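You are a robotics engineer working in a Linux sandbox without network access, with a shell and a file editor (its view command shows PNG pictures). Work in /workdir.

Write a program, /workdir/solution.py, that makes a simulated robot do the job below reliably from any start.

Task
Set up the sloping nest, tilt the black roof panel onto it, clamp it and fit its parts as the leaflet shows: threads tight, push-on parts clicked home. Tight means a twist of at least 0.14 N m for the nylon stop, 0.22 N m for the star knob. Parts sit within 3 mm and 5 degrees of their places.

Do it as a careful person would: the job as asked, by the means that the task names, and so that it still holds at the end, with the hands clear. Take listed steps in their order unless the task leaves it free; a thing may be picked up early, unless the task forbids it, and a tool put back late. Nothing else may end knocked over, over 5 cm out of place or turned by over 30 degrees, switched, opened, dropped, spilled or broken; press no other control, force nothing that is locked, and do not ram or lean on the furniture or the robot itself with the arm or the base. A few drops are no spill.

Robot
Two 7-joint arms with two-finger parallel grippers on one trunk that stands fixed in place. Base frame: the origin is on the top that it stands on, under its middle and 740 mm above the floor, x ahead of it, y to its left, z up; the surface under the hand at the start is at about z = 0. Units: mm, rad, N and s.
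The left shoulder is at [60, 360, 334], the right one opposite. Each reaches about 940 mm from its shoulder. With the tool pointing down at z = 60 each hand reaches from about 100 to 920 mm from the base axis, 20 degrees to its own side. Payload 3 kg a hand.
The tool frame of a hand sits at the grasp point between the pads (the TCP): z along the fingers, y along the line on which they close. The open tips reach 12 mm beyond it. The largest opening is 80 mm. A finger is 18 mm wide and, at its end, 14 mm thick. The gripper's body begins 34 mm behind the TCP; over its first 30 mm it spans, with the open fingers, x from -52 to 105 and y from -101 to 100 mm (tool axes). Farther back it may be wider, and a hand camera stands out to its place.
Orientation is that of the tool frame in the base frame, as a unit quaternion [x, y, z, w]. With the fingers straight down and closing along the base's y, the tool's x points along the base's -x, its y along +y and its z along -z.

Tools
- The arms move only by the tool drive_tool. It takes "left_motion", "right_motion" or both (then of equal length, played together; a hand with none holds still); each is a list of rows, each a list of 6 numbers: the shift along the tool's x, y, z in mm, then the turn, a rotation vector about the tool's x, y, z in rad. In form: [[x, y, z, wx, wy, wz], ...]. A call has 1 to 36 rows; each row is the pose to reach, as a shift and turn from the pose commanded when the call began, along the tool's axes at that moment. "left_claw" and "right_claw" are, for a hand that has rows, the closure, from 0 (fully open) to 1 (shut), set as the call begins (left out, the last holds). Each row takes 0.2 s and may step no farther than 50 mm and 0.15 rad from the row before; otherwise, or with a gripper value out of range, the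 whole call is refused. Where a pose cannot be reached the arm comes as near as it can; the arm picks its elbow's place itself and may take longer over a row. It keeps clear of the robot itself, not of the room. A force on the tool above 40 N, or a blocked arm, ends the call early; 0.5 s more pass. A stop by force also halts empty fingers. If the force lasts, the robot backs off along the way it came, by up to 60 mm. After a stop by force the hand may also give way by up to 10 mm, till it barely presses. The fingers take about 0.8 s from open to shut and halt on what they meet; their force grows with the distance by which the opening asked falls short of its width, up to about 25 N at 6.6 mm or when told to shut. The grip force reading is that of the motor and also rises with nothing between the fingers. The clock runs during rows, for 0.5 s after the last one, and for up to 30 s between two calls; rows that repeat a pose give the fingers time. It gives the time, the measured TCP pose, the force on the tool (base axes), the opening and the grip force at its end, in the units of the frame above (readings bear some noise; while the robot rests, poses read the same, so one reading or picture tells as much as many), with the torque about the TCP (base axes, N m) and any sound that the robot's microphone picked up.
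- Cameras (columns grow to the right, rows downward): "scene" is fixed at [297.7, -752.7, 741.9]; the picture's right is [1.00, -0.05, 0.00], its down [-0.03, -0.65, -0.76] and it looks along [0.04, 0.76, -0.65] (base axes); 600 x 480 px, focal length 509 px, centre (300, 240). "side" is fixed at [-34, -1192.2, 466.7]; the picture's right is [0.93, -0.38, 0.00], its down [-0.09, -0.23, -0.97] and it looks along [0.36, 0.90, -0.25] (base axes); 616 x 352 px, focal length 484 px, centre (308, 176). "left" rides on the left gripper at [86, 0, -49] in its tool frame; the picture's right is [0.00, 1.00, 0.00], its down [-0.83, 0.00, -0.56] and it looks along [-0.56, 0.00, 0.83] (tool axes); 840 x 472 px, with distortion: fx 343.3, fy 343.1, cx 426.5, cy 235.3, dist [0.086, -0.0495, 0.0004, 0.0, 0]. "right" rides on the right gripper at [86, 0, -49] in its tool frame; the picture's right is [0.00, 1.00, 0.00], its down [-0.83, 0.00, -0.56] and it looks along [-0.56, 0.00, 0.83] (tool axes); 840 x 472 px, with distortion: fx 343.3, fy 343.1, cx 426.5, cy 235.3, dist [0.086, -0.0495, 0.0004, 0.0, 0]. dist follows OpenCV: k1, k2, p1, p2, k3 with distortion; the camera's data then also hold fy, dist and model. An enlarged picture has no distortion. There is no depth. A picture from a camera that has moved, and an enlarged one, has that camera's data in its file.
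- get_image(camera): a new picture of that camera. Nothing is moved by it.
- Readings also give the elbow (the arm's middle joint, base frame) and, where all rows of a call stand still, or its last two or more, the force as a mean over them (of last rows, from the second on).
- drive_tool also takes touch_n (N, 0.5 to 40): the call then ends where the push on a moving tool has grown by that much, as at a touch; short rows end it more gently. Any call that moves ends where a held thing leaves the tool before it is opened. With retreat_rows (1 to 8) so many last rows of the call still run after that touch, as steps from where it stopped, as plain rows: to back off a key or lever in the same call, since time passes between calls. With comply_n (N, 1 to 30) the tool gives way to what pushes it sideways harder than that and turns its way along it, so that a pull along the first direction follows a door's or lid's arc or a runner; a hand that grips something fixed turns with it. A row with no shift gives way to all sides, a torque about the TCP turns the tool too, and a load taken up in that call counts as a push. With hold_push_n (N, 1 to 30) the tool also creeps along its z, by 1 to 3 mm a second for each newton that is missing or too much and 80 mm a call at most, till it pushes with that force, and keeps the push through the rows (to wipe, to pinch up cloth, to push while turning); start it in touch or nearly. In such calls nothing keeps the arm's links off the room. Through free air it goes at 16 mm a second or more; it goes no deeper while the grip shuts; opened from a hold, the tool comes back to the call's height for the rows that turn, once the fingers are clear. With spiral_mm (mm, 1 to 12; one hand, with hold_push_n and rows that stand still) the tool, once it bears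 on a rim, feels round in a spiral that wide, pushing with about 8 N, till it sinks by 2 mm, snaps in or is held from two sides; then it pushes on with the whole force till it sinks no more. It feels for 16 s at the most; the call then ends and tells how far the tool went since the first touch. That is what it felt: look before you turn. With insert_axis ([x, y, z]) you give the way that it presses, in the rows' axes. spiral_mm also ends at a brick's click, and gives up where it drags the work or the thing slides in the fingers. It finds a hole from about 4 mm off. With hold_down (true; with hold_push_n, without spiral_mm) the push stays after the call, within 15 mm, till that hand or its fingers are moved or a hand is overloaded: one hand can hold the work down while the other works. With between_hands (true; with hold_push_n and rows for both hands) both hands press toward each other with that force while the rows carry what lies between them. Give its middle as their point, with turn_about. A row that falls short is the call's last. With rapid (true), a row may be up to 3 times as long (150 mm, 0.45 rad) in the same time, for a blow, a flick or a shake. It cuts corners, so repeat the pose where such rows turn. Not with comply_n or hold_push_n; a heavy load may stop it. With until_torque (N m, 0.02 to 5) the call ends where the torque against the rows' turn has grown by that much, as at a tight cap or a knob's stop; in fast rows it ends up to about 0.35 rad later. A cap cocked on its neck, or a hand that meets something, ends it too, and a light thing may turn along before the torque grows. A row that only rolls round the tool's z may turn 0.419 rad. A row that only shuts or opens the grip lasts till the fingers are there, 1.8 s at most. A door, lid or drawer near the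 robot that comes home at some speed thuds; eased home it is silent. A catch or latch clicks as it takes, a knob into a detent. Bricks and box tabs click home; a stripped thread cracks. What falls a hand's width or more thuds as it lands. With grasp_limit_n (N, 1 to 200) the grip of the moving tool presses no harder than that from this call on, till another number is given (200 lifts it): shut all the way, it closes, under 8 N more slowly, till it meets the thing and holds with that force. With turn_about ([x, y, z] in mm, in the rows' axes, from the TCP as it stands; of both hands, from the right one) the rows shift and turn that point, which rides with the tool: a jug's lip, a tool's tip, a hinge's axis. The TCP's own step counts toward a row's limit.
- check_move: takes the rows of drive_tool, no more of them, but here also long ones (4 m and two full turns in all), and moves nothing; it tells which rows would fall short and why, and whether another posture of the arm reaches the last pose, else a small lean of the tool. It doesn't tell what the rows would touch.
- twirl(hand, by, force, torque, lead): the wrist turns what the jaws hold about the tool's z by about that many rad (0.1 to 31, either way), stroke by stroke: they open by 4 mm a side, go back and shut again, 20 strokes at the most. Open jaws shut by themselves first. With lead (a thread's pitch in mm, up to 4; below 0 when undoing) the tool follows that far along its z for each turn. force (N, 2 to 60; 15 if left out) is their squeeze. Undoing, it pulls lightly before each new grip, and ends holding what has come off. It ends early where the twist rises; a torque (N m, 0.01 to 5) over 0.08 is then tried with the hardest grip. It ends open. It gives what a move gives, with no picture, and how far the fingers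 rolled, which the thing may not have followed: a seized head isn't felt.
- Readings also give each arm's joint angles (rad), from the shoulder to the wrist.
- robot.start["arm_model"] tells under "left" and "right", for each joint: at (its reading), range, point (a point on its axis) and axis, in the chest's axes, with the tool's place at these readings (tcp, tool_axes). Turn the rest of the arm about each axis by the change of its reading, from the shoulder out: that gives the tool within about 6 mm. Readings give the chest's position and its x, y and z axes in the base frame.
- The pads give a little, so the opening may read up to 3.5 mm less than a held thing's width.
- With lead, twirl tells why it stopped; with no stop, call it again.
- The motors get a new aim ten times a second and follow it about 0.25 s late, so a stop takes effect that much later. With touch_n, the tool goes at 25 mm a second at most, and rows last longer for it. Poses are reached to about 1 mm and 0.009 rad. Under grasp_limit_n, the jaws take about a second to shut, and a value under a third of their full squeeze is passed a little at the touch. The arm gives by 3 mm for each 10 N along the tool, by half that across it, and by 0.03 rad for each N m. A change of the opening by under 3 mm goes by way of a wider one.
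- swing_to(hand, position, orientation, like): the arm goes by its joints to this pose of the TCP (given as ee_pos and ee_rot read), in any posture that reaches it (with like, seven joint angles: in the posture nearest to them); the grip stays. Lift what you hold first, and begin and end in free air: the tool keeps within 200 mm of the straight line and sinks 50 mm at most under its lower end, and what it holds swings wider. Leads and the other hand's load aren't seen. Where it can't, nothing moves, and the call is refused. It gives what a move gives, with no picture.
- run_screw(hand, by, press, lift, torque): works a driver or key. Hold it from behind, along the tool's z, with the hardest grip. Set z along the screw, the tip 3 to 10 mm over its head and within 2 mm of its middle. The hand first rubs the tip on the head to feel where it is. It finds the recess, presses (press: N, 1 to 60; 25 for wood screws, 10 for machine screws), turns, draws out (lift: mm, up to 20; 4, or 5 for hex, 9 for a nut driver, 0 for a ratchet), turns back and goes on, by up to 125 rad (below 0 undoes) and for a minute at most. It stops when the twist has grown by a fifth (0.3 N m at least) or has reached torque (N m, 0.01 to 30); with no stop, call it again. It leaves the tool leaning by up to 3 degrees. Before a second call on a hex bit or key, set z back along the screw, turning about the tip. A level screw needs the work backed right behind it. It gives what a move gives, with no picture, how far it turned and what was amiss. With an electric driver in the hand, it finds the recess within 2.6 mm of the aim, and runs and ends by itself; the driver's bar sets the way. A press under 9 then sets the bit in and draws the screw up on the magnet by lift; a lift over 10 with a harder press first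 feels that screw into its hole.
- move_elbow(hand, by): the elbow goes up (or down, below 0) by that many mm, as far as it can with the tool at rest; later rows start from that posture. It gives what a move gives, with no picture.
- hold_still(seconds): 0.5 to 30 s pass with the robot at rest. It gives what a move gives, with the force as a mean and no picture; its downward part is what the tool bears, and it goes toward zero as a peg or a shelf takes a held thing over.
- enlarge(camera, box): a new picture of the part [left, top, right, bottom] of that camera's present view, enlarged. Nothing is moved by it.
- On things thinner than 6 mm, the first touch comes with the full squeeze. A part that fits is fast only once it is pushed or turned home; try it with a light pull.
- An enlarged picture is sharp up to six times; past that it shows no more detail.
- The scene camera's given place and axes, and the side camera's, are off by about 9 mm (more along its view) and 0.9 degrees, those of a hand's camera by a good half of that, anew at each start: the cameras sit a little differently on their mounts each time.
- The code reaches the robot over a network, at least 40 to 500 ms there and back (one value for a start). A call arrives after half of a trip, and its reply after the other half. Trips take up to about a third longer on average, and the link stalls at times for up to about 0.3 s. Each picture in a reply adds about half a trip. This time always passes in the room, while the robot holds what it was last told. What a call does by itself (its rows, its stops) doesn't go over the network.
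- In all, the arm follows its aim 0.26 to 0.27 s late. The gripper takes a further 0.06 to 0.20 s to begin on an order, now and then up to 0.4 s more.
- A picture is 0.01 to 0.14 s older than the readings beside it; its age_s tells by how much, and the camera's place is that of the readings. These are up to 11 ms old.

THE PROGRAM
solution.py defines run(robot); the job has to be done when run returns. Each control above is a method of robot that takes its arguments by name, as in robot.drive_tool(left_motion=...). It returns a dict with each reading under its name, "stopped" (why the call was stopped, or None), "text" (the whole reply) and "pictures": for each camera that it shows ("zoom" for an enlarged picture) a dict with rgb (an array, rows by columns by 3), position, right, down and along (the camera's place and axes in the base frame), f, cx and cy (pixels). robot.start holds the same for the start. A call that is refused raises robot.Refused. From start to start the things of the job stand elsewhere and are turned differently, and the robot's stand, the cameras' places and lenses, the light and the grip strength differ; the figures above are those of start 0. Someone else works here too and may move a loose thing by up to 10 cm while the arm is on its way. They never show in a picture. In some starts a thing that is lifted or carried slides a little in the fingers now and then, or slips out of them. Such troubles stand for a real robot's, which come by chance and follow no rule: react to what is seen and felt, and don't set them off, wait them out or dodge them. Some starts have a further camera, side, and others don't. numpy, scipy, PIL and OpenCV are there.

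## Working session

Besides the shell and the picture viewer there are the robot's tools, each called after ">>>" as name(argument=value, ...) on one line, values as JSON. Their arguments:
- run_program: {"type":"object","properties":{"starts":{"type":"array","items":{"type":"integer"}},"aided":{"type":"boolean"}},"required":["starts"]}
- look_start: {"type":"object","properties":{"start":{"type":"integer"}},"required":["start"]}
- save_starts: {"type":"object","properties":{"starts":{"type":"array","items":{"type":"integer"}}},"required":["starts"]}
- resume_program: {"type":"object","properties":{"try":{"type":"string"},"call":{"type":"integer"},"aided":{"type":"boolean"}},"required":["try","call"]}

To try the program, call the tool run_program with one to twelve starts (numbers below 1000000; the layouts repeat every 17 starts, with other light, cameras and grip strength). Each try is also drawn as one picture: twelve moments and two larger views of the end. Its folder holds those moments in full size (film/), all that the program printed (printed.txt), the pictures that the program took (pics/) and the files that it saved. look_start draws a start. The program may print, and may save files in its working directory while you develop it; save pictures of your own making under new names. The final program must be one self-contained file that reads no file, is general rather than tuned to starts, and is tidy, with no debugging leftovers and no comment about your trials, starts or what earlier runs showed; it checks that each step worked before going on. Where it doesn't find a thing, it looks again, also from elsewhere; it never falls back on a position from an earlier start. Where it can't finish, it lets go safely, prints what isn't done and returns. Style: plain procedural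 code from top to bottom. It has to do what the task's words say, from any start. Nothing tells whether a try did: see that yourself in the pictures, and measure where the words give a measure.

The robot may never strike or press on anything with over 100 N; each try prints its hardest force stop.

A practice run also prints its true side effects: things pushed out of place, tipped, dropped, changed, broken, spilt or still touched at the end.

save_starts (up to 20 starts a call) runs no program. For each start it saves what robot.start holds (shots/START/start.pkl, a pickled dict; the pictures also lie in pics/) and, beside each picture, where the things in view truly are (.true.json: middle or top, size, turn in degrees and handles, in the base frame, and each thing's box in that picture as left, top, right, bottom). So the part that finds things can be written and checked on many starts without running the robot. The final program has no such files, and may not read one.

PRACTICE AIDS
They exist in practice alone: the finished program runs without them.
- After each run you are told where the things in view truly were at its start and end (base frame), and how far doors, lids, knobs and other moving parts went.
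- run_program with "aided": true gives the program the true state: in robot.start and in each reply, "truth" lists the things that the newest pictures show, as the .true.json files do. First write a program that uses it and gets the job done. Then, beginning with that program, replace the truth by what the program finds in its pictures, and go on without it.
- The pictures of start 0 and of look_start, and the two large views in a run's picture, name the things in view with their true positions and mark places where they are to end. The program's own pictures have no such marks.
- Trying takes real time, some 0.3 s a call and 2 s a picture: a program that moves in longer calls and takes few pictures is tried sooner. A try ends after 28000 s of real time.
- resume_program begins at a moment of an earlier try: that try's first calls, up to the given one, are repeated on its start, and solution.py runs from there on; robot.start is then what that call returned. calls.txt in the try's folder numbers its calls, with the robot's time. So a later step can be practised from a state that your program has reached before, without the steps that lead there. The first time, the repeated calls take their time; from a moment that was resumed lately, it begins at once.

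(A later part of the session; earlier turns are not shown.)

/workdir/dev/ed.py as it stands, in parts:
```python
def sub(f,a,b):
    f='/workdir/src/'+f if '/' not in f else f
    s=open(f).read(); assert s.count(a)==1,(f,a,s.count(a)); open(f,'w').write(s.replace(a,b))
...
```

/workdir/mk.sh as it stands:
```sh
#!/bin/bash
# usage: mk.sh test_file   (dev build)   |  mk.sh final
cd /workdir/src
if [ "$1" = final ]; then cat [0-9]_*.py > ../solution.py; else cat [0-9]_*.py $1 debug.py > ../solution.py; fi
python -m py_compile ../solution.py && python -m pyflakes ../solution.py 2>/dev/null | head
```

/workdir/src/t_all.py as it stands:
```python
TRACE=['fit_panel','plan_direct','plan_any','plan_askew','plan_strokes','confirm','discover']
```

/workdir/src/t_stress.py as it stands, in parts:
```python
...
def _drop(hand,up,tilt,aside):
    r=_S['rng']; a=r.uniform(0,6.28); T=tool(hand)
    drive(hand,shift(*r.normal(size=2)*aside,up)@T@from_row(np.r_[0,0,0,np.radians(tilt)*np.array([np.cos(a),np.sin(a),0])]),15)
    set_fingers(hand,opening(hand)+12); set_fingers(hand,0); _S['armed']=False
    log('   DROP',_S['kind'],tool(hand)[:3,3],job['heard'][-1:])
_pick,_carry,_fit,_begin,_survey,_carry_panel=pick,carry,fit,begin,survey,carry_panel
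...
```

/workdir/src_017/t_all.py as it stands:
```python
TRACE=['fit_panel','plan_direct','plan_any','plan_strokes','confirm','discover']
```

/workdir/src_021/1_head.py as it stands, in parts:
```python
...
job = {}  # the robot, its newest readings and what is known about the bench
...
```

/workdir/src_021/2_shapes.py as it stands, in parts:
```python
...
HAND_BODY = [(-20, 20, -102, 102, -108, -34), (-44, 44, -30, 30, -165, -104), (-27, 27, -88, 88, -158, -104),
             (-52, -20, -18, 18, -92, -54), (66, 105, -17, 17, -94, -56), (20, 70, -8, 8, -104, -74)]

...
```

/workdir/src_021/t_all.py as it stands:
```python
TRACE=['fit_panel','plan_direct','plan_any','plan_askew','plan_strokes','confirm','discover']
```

```bash
cd /workdir && cat src/4_vision.py src/5_parts.py
```

```text
# ---------------------------------------------------------------- fitting shapes to pictures

def camera_pose(picture):
    axes = np.c_[picture["right"], picture["down"], picture["along"]]
    return frame(Rotation.from_matrix(axes).as_matrix(), picture["position"])


def photograph(hand, around=None):
    """An undistorted picture from a hand, wide or around some points, with the camera's corrected pose as "eye"."""
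    lens = job["lens"][hand]
    full = np.array(lens["size"])
    size, centre = 0.86 * full, (full[0] / 2, 0)
    if around is not None:
        pixels = project(dict(lens, eye=tool(hand) @ job["mount"][hand] @ job["mount_error"][hand]), around)
        size = full * np.clip(((np.ptp(pixels, axis=0) + 90) / full).max(), 0.5, 1)
        centre = (pixels.min(0) + pixels.max(0)) / 2
    corner = np.clip(centre - size / 2, 0, full - size)
    box = [int(value) for value in (*corner, *(corner + size))]
    picture = dict(ask("enlarge", camera=hand, box=box)["pictures"]["zoom"])
    picture.update(hand=hand, tool=tool(hand), width=opening(hand), given=camera_pose(picture),
                   eye=camera_pose(picture) @ job["mount_error"][hand])
    return develop(picture)


def develop(picture):
    picture["tone"] = 100 * np.log(cv2.GaussianBlur(picture["rgb"].astype(np.float32), (0, 0), 0.8) + 60)
    picture["fingers"] = [block(*box, spacing=50) for box in finger_boxes(picture["width"])]
    picture["floor"] = max(1.2, 4 * np.median(norm(picture["tone"][:, 2:] - picture["tone"][:, :-2], axis=2) / 2))
    return picture


def project(picture, points):
    seen = moved(inv(picture["eye"]), points)
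    return picture["f"] * seen[..., :2] / np.maximum(seen[..., 2:], 1) + (picture["cx"] - 0.5, picture["cy"] - 0.5)


def in_frame(picture, pixels, margin=3):
    height, width = picture["rgb"].shape[:2]
    return ((pixels > margin) & (pixels < (width - 1 - margin, height - 1 - margin))).all(-1)


def sample(picture, layer, points):
    """What a layer of a picture holds where points appear in it."""
    u, v = np.clip(np.round(project(picture, points)), 0, np.subtract(layer.shape[1::-1], 1)).astype(int).T
    return layer[v, u]


def behind(points, eye, solids, pose, grow):
    """Which points the solids at a pose, grown by some mm, hide from an eye."""
    points, eye = moved(inv(pose), points), moved(inv(pose), eye)
    hidden = np.zeros(len(points), bool)
    for body in solids:
        here = points @ body["normals"].T - body["offsets"] - grow
        there = body["normals"] @ eye - body["offsets"] - grow
        crossing = here / np.where(here == there, 1e-9, here - there)
        enters = np.where(here >= there, crossing, 0).max(1, initial=0)
        hidden |= enters < np.where(here < there, crossing, 1).min(1, initial=1)
    return hidden


def visible_edges(picture, form, pose, screens=()):
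    """Edge samples of a shape that a picture should show: indices, pixels and normals in the picture."""
    eye = picture["eye"][:3, 3]
    sight = moved(inv(pose), eye) - form["point"]
    front_a, front_b = (sight * form["face_a"]).sum(1) > 0, (sight * form["face_b"]).sum(1) > 0
    points = moved(pose, form["point"])
    i = np.flatnonzero(((front_a != front_b) | (form["sharp"] & front_a)) & (form["weight"] > 0)
                       & in_frame(picture, project(picture, points)))
    for screen in [(form["solids"], pose, -0.05), (picture["fingers"], picture["tool"], 1.0), *screens]:
        i = i[~behind(points[i], eye, *screen)]
    pixels = project(picture, points[i])
    along = unit(project(picture, moved(pose, form["point"][i] + 0.1 * form["way"][i])) - pixels)
    return i, pixels, along[:, ::-1] * (1, -1)


def edge_offsets(picture, pixels, normals, span):
    """Where the picture has sharp edges across each sample, in pixels along its normal; 1000 fills the gaps."""
    steps = np.arange(-span - 5, span + 6)
    spots = pixels[:, None] + steps[:, None] * normals[:, None]
    left, centre, right = (cv2.remap(picture["tone"], np.float32(spots + aside * normals[:, None, ::-1] * (1, -1)), None,
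                                     cv2.INTER_CUBIC, borderMode=cv2.BORDER_REPLICATE) for aside in (-1.5, 0, 1.5))
    profile = (left + centre + right) / 3
    slope = norm(profile[:, 2:] - profile[:, :-2], axis=2) / 2
    before, at, after = slope[:, 3:-5], slope[:, 4:-4], slope[:, 5:-3]
    peak = ((at >= before) & (at > after) & (at > picture["floor"]) & (at > 0.2 * at.max(1, keepdims=True))
            & (cv2.morphologyEx(slope, cv2.MORPH_TOPHAT, np.ones((1, 7)))[:, 4:-4] > 0.4 * picture["floor"])
            & (norm(right - left, axis=2)[:, 5:-5] / 3 < 0.55 * at))
    return np.where(peak, steps[5:-5] + 0.5 * (before - after) / np.minimum(before - 2 * at + after, -1e-6), 1000)


def refine(form, pose, pictures, freedom, axes=None, spans=(6, 4, 3), screens=()):
    """Pulls a shape's edges onto those in the pictures; gives its pose and the share of edges found.

    freedom: how far it may plausibly shift (mm) and turn (degrees) along the axes of the pose "axes".
    """
    scale = np.r_[freedom[:3], np.radians(freedom[3:])]
    axes = (pose if axes is None else axes)[:3, :3]
    total, support = np.zeros(6), 0.0
    for span in spans:
        views = []
        for picture in pictures:
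            i, pixels, normals = visible_edges(picture, form, pose, screens)
            if len(i) > 12:
                coarse = max(1.0, picture["f"] / norm(moved(pose, form["middle"]) - picture["eye"][:3, 3]) / 2.5)
                offsets = edge_offsets(picture, pixels, normals, int(span * coarse))
                views.append((picture, i, pixels, normals, offsets, coarse))
        if not views:
            return pose, 0.0
        for _ in range(4):
            pivot = frame(axes, moved(pose, form["middle"]))
            misses, slopes, weights = [], [], []
            for picture, i, pixels, normals, offsets, coarse in views:
                points = moved(pose, form["point"][i])
                now = project(picture, points)
                miss = ((now - pixels) * normals).sum(1)[:, None] - offsets
                push = np.stack([((project(picture, points + 0.01 * axis) - now) * normals).sum(1) / 0.01
                                 for axis in axes.T], 1)
                misses.append(miss[np.arange(len(i)), np.abs(miss).argmin(1)] / coarse)
                slopes.append(np.c_[push, np.cross(moved(inv(pivot), points), push)] * scale / coarse)
                weights.append(form["weight"][i])
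            miss, slope, weight = np.concatenate(misses), np.concatenate(slopes), np.concatenate(weights)
            support = weight[np.abs(miss) < 1].sum() / weight.sum()
            weighted = slope.T * weight / (1 + (miss / (0.28 * span)) ** 2) ** 2
            change = -np.linalg.solve(weighted @ slope + np.eye(6), weighted @ miss + total)
            total += change
            pose = pivot @ from_row(change * scale) @ inv(pivot) @ pose
    return pose, support


def edge_maps(picture):
    """For eight directions, each pixel's distance to the nearest edge that runs that way."""
    if "edge_maps" not in picture:
        tone = picture["tone"]
        gx, gy = cv2.Sobel(tone, cv2.CV_32F, 1, 0) / 8, cv2.Sobel(tone, cv2.CV_32F, 0, 1) / 8
        edges = cv2.Canny((gx * 50).astype(np.int16), (gy * 50).astype(np.int16), 35 * picture["floor"],
                          70 * picture["floor"], L2gradient=True) > 0
        direction = np.arctan2(2 * (gx * gy).sum(2), (gx * gx - gy * gy).sum(2)) * 4 / np.pi
        picture["edge_maps"] = np.array([
            cv2.distanceTransform(np.uint8(~edges | (np.abs((direction - k + 4) % 8 - 4) > 0.9)), cv2.DIST_L2, 3)
            for k in range(8)])
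    return picture["edge_maps"]


def likely_poses(form, poses, shifts, picture, blur, count, screens=(), least=0.0):
    """Tries poses under all shifts and gives the best few, with edges matched to within about blur mm."""
    maps, ranked = edge_maps(picture), []
    for pose in poses:
        i, _, normals = visible_edges(picture, form, pose, screens)
        if len(i) < 12:
            continue
        some = slice(None, None, 1 + len(i) // 200)
        i, bins = i[some], np.round(np.arctan2(normals[some, 1], normals[some, 0]) * 8 / np.pi).astype(int) % 8
        pixels = project(picture, moved(pose, form["point"][i]) + shifts[:, None])
        inside = in_frame(picture, pixels)
        u, v = np.moveaxis(np.round(pixels * inside[..., None]).astype(int), -1, 0)
        spread = blur * picture["f"] / norm(moved(pose, form["middle"]) - picture["eye"][:3, 3])
        scores = (inside / (1 + (np.minimum(maps[bins, v, u], 99) / spread) ** 2)) @ form["weight"][i]
        ranked.append((scores.max() / form["weight"][i].sum(), shift(*shifts[scores.argmax()]) @ pose))
    return [pose for score, pose in sorted(ranked, key=lambda entry: -entry[0])[:count] if score > least]


def grid(axis_a, reach_a, axis_b, reach_b, pitch):
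    """Shifts that cover a rectangle."""
    a, b = np.meshgrid(np.arange(-reach_a, reach_a + 0.1, pitch), np.arange(-reach_b, reach_b + 0.1, pitch))
    return np.outer(a, axis_a) + np.outer(b, axis_b)


def best_fit(form, guesses, pictures, freedom, **options):
    fits = [refine(form, guess, pictures, freedom, **options) for guess in guesses]
    return max(fits, key=lambda fit: fit[1], default=(None, 0.0))


# ---------------------------------------------------------------- finding the nest

def look(hand, eye, target, headings=(0, 40, -40, 90, -90)):
    """Takes a wide picture of a point from a place, with the first heading that the arm can manage."""
    goals = []
    along = unit(np.subtract(target, eye))
    for heading in headings:
        right = turn("z", heading)[:3, 1]
        right = unit(right - along * (right @ along))
        goals.append(frame(np.c_[right, np.cross(along, right), along], eye) @ inv(job["mount"][hand]))
    postures, slack = postures_for(hand, goals)
    for posture in postures[slack > 0.08]:
        if job["nest"] is None:
            arrived = swing(hand, posture)
        else:
            make_room(hand, forward(hand, posture)[0][0])
            arrived = clearance(hand, [posture], surroundings())[0] > 25 and travel(hand, posture)
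        if arrived:
            set_fingers(hand, 80)
            return photograph(hand)
    return None


def find_nest():
    """Draws both hands back and up, then searches the bench for the nest from above."""
    for hand in HANDS:
        side = np.sign(job["arm"][hand]["point"][0, 1])
        drive(hand, shift(400, tool(hand)[1, 3], 420) @ DOWN, 40)
        drive(hand, shift(400, side * 560, 420) @ DOWN, 40)
    for hand, y in (("right", 100), ("left", 200), ("right", -120), ("left", 20)):
        waiting = joints(hand)
        picture = look(hand, (300, y, 540), (420, y, 100))
        if picture is not None:
            poses = [shift(420, y, 0) @ turn("z", heading) @ NEST_RISE for heading in range(-30, 31, 3)]
            guesses = likely_poses(NEST, poses, grid((1, 0, 0), 160, (0, 1, 0), 240, 8), picture, 5, 3)
            pose, support = best_fit(NEST, guesses, [picture], (20, 20, 8, 1, 1, 5), axes=np.eye(4), spans=(10, 6, 4, 3))
            if support > 0.55:
                job["nest"] = pose
                return
        swing(hand, waiting)
    raise RuntimeError("the nest was not found")


def solve_mounts(pictures, search):
    """Makes all views of the nest agree, looking for it up to search mm from where it is thought to be."""
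    sightings = []
    for picture in pictures:
        poses = [shift(0, 0, z) @ job["nest"] for z in np.arange(-search, search + 1, 6)]
        guesses = likely_poses(NEST, poses, grid((1, 0, 0), search, (0, 1, 0), search, 3), picture, 2, 3)
        pose, support = best_fit(NEST, guesses, [picture], (20, 20, 20, 3, 3, 3), spans=(10, 6, 4, 3, 2))
        if support > 0.6:
            sightings.append((picture, inv(picture["eye"]) @ pose))
    if any(sum(picture["hand"] == hand for picture, _ in sightings) < 3 for hand in HANDS):
        raise RuntimeError("the cameras did not show the nest well enough")

    def unpack(x):
        return {"left": from_row(x[:6]), "right": from_row(x[6:12])}, from_row(x[12:]) @ NEST_RISE

    def disagreement(x):
        errors, nest = unpack(x)
        rows = [to_row(inv(nest) @ picture["given"] @ errors[picture["hand"]] @ seen) for picture, seen in sightings]
        stands_on_bench = x[14:17] * (1, 400, 400)
        return np.r_[(np.array(rows) * (1, 1, 1, 200, 200, 200)).ravel(), stands_on_bench]

    start = np.r_[np.zeros(12), to_row(job["nest"] @ inv(NEST_RISE))]
    solution = least_squares(disagreement, start, x_scale="jac", loss="soft_l1", f_scale=0.4).x
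    job["mount_error"], job["nest"] = unpack(solution)
    for picture in pictures:
        picture["eye"] = picture["given"] @ job["mount_error"][picture["hand"]]


def calibrate():
    """Views the nest from many sides, to locate it exactly and learn how each camera sits on its hand."""
    middle = job["nest"][:3, 3]
    views = [((-110, 0, 280), (0,)), ((-60, -150, 270), (75, 45, 20)), ((10, 0, 310), (0, 30, -30)),
             ((-60, 150, 270), (-75, -45, -20)), ((-200, 0, 220), (0, 30, -30)), ((-70, 0, 300), (140, -140, 100, -100))]
    pictures = [look(hand, middle + offset, middle + (10, 0, 0), headings)
                for hand in reversed(HANDS) for offset, headings in views]
    pictures = [picture for picture in pictures if picture]
    for search in (36, 0):
        solve_mounts(pictures, search)
    plate = moved(job["nest"], grid((1, 0, 0), 60, (0, 1, 0), 60, 10))
    for hand in HANDS:
        greys = [sample(picture, picture["rgb"], plate) for picture in pictures if picture["hand"] == hand]
        job["grey"][hand] = np.median(np.concatenate(greys), 0)


def look_down(target, height=400, aside=(0, 0)):
    """A wide picture of a point from about above it, by the nearer hand that can take it."""
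    for ahead in (0, 70, -70, 140, -140, 220):
        for hand in sorted(HANDS, key=lambda hand: effort(hand, target)):
            picture = look(hand, np.add(target, (ahead + aside[0], aside[1], height)), target)
            if picture:
                return picture
    return None


def nest_views():
    """Wide pictures of the nest from its left and from its right."""
    pictures = [look_down(job["nest"][:3, 3], 310, (-120, y)) for y in (70, -70)]
    if not any(pictures):
        raise RuntimeError("no hand could get a view of the nest")
    return list(filter(None, pictures))


# ---------------------------------------------------------------- finding the parts

def middle_of(part):
    return moved(part["pose"], KINDS[part["kind"]]["shape"]["middle"])


def surfaces():
    """What parts may lie on, the uppermost first: each surface's pose, and half its length and width."""
    panel = [] if job["panel"] is None else [(job["panel"] @ shift(0, 0, 4), (105, 160))]
    return panel + [(job["nest"], (130, 204)), (shift(*job["nest"][:2, 3], 0), (440, 720))]


def ground(point):
    """The pose of the surface under a point."""
    for surface, extent in surfaces():
        *along, height = (point - surface[:3, 3]) @ surface[:3, :3]
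        if height > 0 and (np.abs(along) < extent).all():
            break
    return surface


def large_screens():
    """The large bodies that may hide any place: solids, their pose and a margin."""
    screens = [(NEST["solids"][:1], job["nest"], -0.5), (TRUNK, np.eye(4), 0),
               ([LEAFLET, *NEST_FOOT["solids"]], job["nest"] @ inv(NEST_RISE), 0)]
    return screens + ([] if job["panel"] is None else [(PANEL["solids"][:1], job["panel"], -0.5)])


def screens_at(point, ignored=None):
    """The known things that may hide something at a point."""
    screens = [(NEST["solids"], job["nest"], -0.5)]
    if job["panel"] is not None:
        screens.append((PANEL["solids"], job["panel"], -0.5))
    screens += [(KINDS[part["kind"]]["shape"]["solids"], part["pose"], 0.5)
                for part in job["loose"] + job["fitted"] if part is not ignored]
    near = [([body for body in solids if norm(moved(pose, body["point"]) - point, axis=1).min() < 70], pose, grow)
            for solids, pose, grow in screens]
    return large_screens() + [screen for screen in near if screen[0]]


def in_sight(picture, points, screens):
    seen = in_frame(picture, project(picture, points))
    for screen in [(picture["fingers"], picture["tool"], 1.0), *screens]:
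        seen[seen] = ~behind(points[seen], picture["eye"][:3, 3], *screen)
    return seen


def tinted(picture, colour):
    """Which pixels have a colour."""
    if "chroma" not in picture:
        level = np.log((cv2.GaussianBlur(picture["rgb"].astype(np.float32), (0, 0), 1.5) + 8)
                       / (job["grey"][picture["hand"]] + 8))
        picture["chroma"] = level[..., 0] - level[..., 1] + 1j * (level[..., 2] - level[..., 1])
        picture["lightness"] = picture["rgb"][..., 1] / (cv2.medianBlur(picture["rgb"][..., 1].copy(), 151) + 1.0)
    if colour not in picture:
        hue, spread, least, most, lightness = colour
        off_hue = np.abs((np.angle(picture["chroma"], deg=True) - hue + 180) % 360 - 180)
        saturation = np.abs(picture["chroma"])
        picture[colour] = np.float32((off_hue <= spread) & (saturation >= least) & (saturation <= most)
                                     & (picture["lightness"] >= lightness))
    return picture[colour]


def share_tinted(pictures, colour, points, screens):
    """The share of some points that show in a colour, of those that are in sight."""
    tints = np.concatenate([sample(picture, tinted(picture, colour), points[in_sight(picture, points, screens)])
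                            for picture in pictures])
    return tints.sum() / max(len(tints), 0.2 * len(points))


def fit_part(kind, guesses, pictures, freedom, axes, screens, tint=0.2):
    """The best pose of a part near some guesses, and its match (0 to 1); tint is the share that must show its colour."""
    form = KINDS[kind]["shape"]
    pose, support = best_fit(form, guesses, pictures, freedom, axes=axes, screens=screens)
    if support == 0:
        return pose, 0.0
    inner = moved(pose, form["inner"])
    return pose, support * min(1.0, share_tinted(pictures, KINDS[kind]["colour"], inner, screens) / tint)


def resting(kind, tip):
    """The pose of a part that is tipped in some way and touches a surface, with its middle over the origin."""
    form = KINDS[kind]["shape"]
    return shift(*-moved(tip, form["middle"])[:2], -moved(tip, form["point"])[:, 2].min()) @ tip


def attitudes(kind):
    """The ways a part can rest, upright first, each in all its headings."""
    alike, tips = KINDS[kind]["alike"], [np.eye(4), turn("x", 180), turn("y", 90)]
    if len(alike) <= 2:
        tips += [turn("y", -90), turn("x", 90), turn("x", -90)]
    if kind == "star knob":
        tips += [turn("y", 69)]
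    return [[turn("z", heading) @ resting(kind, tip)
             for heading in range(0, 360 // len(alike) if abs(tip[2, 2]) > 0.99 else 360, 5 if kind == "motor" else 10)]
            for tip in tips]


def promising(kind, middles, picture, on_bench):
    """At which points a picture has a part's colour, edges all round and, if so expected, the bench near by."""
    size = KINDS[kind]["shape"]["size"]
    maps, scale = edge_maps(picture), picture["f"] / (picture["eye"][2, 3] - middles[:, 2].mean())
    hopeful = ((np.maximum(maps[:4], maps[4:]).min(0) < min(size, 20) * scale)
               & (cv2.blur(tinted(picture, KINDS[kind]["colour"]), (15, 15)) > 0.35))
    if on_bench:
        hopeful &= cv2.blur(tinted(picture, BENCH_COLOUR), (int(3 * size * scale),) * 2) > 0.2
    return sample(picture, hopeful, middles) & in_frame(picture, project(picture, middles))


def sightings(kind, poses, surface, extent, pictures):
    """Where on a surface the pictures show a part in one of some poses, with how well each matches."""
    form, (x, y, z), on_bench = KINDS[kind]["shape"], surface[:3, :3].T, surface[2, 3] == 0
    rise = z * moved(poses[0], form["middle"])[2]
    middles = surface[:3, 3] + grid(x, extent[0], y, extent[1], 3) + rise
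    hopes = np.array([promising(kind, middles, picture, on_bench) for picture in pictures])
    middles, hopes = middles[hopes.any(0)], hopes[:, hopes.any(0)]
    steepness = np.array([unit(picture["eye"][:3, 3] - middles)[:, 2] * in_sight(picture, middles, large_screens())
                          * in_frame(picture, project(picture, middles), 15) for picture in pictures])
    chosen = np.flatnonzero(hopes[steepness.argmax(0), np.arange(len(middles))] & steepness.any(0))
    tiles = np.floor(middles[chosen] / 48) @ (1000, 1, 0)
    found = []
    for tile in np.unique(tiles):
        i = chosen[tiles == tile]
        centre = i[len(i) // 2]
        views = [pictures[k] for k in np.argsort(-steepness[:, centre])[:3] if steepness[k, centre] > 0]
        guesses = likely_poses(form, frame(surface[:3, :3], middles[centre] - rise) @ poses,
                               middles[i] - middles[centre], views[0], 2.5, 4, large_screens()[:1], least=0.45)
        if guesses:
            screens = screens_at(middles[centre])
            guesses = likely_poses(form, guesses, grid(x, 4, y, 4, 0.8), views[0], 1, 3, screens)
            pose, match = fit_part(kind, guesses, views, (5, 5, 0.02, 0.02, 0.02, 10), surface, screens, 0.4)
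            if match > 0.35:
                around = circle(form["size"] + 10, 0)["corners"] + moved(pose, form["middle"])
                trust = min(1.0, share_tinted(views, BENCH_COLOUR, around, screens) / 0.65) if on_bench else 0.8
                shown = max(in_sight(view, moved(pose, form["cloud"]), screens).mean() for view in views)
                found.append(dict(kind=kind, pose=pose, match=match * shown * trust))
    return found


def missing():
    """The kinds of the parts whose whereabouts are not known, once for each part."""
    kinds = [kind for kind, _ in NEST_STEPS + CLAMP_STEPS + PANEL_STEPS]
    for part in job["loose"] + job["fitted"]:
        kinds.remove(part["kind"])
    return kinds


def overlap(part, known):
    points = moved(inv(known["pose"]) @ part["pose"], KINDS[part["kind"]]["shape"]["inner"])
    return any(outside(body, points).min() < 0 for body in KINDS[known["kind"]]["shape"]["solids"])


def discover(pictures, strays):
    """Adds to the loose parts those missing ones that the pictures show, the large ones first.

    Without strays it takes only those that plainly stand upright on the bench.
    """
    for kind in sorted(set(missing()), key=lambda kind: (-np.ptp(KINDS[kind]["shape"]["cloud"][:, 0]), kind)):
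        cases = product(attitudes(kind), surfaces()) if strays else [(attitudes(kind)[0], surfaces()[-1])]
        found = [part for poses, surface in cases for part in sightings(kind, poses, *surface, pictures)
                 if part["match"] > (0.38 if strays else 0.52)]
        for part in sorted(found, key=lambda part: -part["match"] - 0.08 * (part["pose"][2, 2] > 0.99)):
            if kind in missing() and not any(overlap(part, known) for known in job["loose"] + job["fitted"]):
                job["loose"].append(part)


def survey():
    """Looks for the missing parts: where one was lost, then over the bench from high up, from nearer and wider."""
    nest = job["nest"][:3, 3] * (1, 1, 0)
    usual = nest + [(-190, 130, 0), (-190, -130, 0), (-190, -390, 0), (-20, -400, 0), (130, -350, 0)]
    wider = nest + [(-230, 300, 0), (-60, 420, 0), (130, 380, 0), (-300, 0, 0), (-60, -580, 0), (250, -480, 0)]
    nearby = [] if job["lost_at"] is None else [job["lost_at"] * (1, 1, 0)]
    job["lost_at"], pictures = None, []
    for places, views in ((nearby, [(380, (-70, 60)), (240, (0, 0))]), (usual, [(400, (0, 0))]),
                          (usual, [(300, (-30, -60))]), (wider, [(400, (0, 0))])):
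        if missing() and len(places):
            pictures += filter(None, [look_down(place, *view) for place, view in product(places, views)])
            if pictures and len(missing()) > 4:
                discover(pictures, strays=False)
            if pictures:
                discover(pictures, strays=True)


def fit_panel(guesses, pictures, freedom):
    screens = [(NEST["solids"], job["nest"], -0.5)]
    screens += [(KINDS[part["kind"]]["shape"]["solids"], part["pose"], 0.5) for part in job["fitted"]]
    return best_fit(PANEL, guesses, pictures, freedom, spans=(10, 6, 4, 3, 2), screens=screens)


def find_panel():
    """Locates the panel, on its bearers left of the nest or on the nest."""
    bearers = shift(*job["nest"][:2, 3], BEARER_HEIGHT)
    for place in (bearers @ shift(-35, 355, 0), job["nest"] @ PANEL_PLACE, bearers @ shift(0, 450, 0),
                  bearers @ shift(-120, 300, 0), bearers @ shift(90, 330, 0)):
        picture = look_down(place[:3, 3], 400)
        if picture:
            poses = [place @ turn("z", heading) for heading in range(0, 360, 5)]
            guesses = likely_poses(PANEL, poses, grid(place[:3, 0], 150, place[:3, 1], 150, 5), picture, 4, 4)
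            pose, support = fit_panel(guesses, [picture], (10, 10, 5, 2, 2, 5))
            if support > 0.68:
                job["panel"] = pose
                return
    raise RuntimeError("the roof panel was not found")
```

```bash
cd /workdir && python - <<'E'
exec(open('dev/ed.py').read())
sub('2_shapes.py','(-52, -20, -18, 18, -92, -54)','(-54, -20, -20, 20, -92, -50)')
sub('t_stress.py',",job['heard'][-1:])",")")
E
./mk.sh t_all.py; head -20 dev/off.py
(OMP_NUM_THREADS=1 python dev/t6.py 1 7 14 4 9 10 3 6 > /tmp/a.txt 2>&1 &) ; OMP_NUM_THREADS=1 timeout 570 python dev/t6.py 0 2 5 11 16 12 13 15 8 > /tmp/b.txt 2>&1; cat /tmp/a.txt /tmp/b.txt
```

```text
"""offline helpers: exec the src files, load saved pictures"""
import glob,pickle,os,sys,re,json
import numpy as np, cv2
np.set_printoptions(precision=2,suppress=True,linewidth=200)
import warnings; warnings.filterwarnings('ignore', message='Gimbal')
for _f in sorted(glob.glob('/workdir/src/[0-9]_*.py')):
    exec(compile(open(_f).read(),_f,'exec'))
def rundir(s):
    return s if os.path.isdir(s) else sorted(glob.glob('/workdir/runs/*'+s))[-1]
def pic(run,n,state=False):
    d=pickle.load(open('%s/p%03d.pkl'%(rundir(run),n),'rb'))
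    d['rgb']=cv2.imdecode(d.pop('png'),1); d['n']=n
    if state: job.clear(); job.update(d['job'])
    return develop(d)
def npics(run): return len(glob.glob(rundir(run)+'/p???.pkl'))
def show(v):
    return '<%s %s>' % (v[:3, 3].round(1), Rotation.from_matrix(v[:3, :3]).as_euler('xyz', degrees=True).round(1))
def draw(p,items=(),text='',up=1):
    im=p['rgb'][:,:,::-1].copy()
    if up!=1: im=cv2.resize(im,None,fx=up,fy=up,interpolation=cv2.INTER_CUBIC)
1 [380. 200.] pad:R3~4/0s>[ 620 -140]R pad:L14(8)f~4/2s>[ 620 -140]~4/1sR sto:R15[0,60]q0.72 sto:Rq0.61 bar:L30(9) kno:R15q0.65 kno:Lq0.53 spo:R35>[ 320 -140]R15 119s
7 [380. 200.] pad:R11>[ 500 -220]L pad:R31>[ 500 -220]R pad:L12(12)f>[ 500 -220]R sto:R15[0,60]q0.72 sto:Rq0.61 kno:R30q0.80 kno:L15(7)q0.88 spo:R30f 148s
14 [380. 200.] pad:R30(8) pad:L(10)f~4/1s>[440 -80]R sto:R15[0,60]q0.72 sto:Rq0.61 bar:R(8) kno:R15q0.61 kno:Lq0.53 buf:~4/0sR30~4/1s spo:~4/0sR15 76s
4 [380. 100.] sto:Rq0.65 sto:Lq0.48 bar:R30(8) bar:R42>[ 559 -260]R kno:R15q1.08 kno:L30q0.70 55s
9 [380. 100.] pad:R36>[ 480 -220]R sto:Rq0.66 sto:R30q1.10 bar:R15f kno:R15f~4/1sq0.46 kno:Lq0.62 spo:R34>[ 400 -260]R 73s
0 [430.  50.] sto:Rq0.56 sto:Lq0.47 bar:R15f bar:L1>[181  40]R kno:R30q1.29 kno:L15q1.00 47s
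2 [430.  50.] sto:Rq0.56 sto:Lq0.47 bar:L24>[180  39]R kno:R15fq0.67 kno:Lq0.64 64s
5 [430.  50.] sto:Lq0.34 sto:Lq0.47 bar:L2>[179  40]R bar:L50>[181  40]R kno:R30q1.24 kno:Lq0.64 70s
11 [430.  50.] sto:Lq0.33 sto:L30q1.08 kno:R30q1.24 kno:Lq0.64 61s
16 [430.  50.] sto:Lq0.33 sto:Lq0.49 bar:R15f kno:R15fq0.67 kno:L30q1.15 47s
12 [430. 100.] sto:R15q0.49 sto:L36>[200  60]Rq0.48 bar:L(9) kno:Rq0.85 kno:Lq0.58 buf:R30f 74s
13 [430. 100.] sto:Rq0.61 sto:Rq0.48 bar:R28>[179   0]R bar:L18>[180   1]L kno:R15q1.07 kno:Lq0.58 52s
15 [430. 100.] sto:Rq0.62 sto:Lq0.43 bar:L2>[180 -41]L kno:R15q0.72 kno:Lq0.58 40s
8 [430. 150.] sto:Rq0.64 sto:Lq0.38 kno:Rq0.95 kno:Lq0.53 43s
```

```bash
sleep 120; cd /workdir; tail -3 /tmp/a.txt; ./mk.sh t_all.py; rm -rf src_023; cp -r src src_023; df -h . | tail -1
```

```text
10 [380. 100.] sto:Rq0.65 sto:L30q1.00 bar:R30(9) bar:L14>[160   1]L kno:R15q1.08 kno:Lq0.62 buf:R15~4/1s 56s
3 [430. 150.] sto:Rq0.64 sto:Rq0.53 bar:R15(7) bar:L23>[180 -41]L kno:Rq0.94 kno:Lq0.52 buf:R30f spo:R30(9) 50s
6 [430. 150.] sto:Rq0.69 sto:R30q0.95 kno:R15q1.23 kno:L30q1.06 43s
/dev/vda        252G  4.2G   77G   6% /
```

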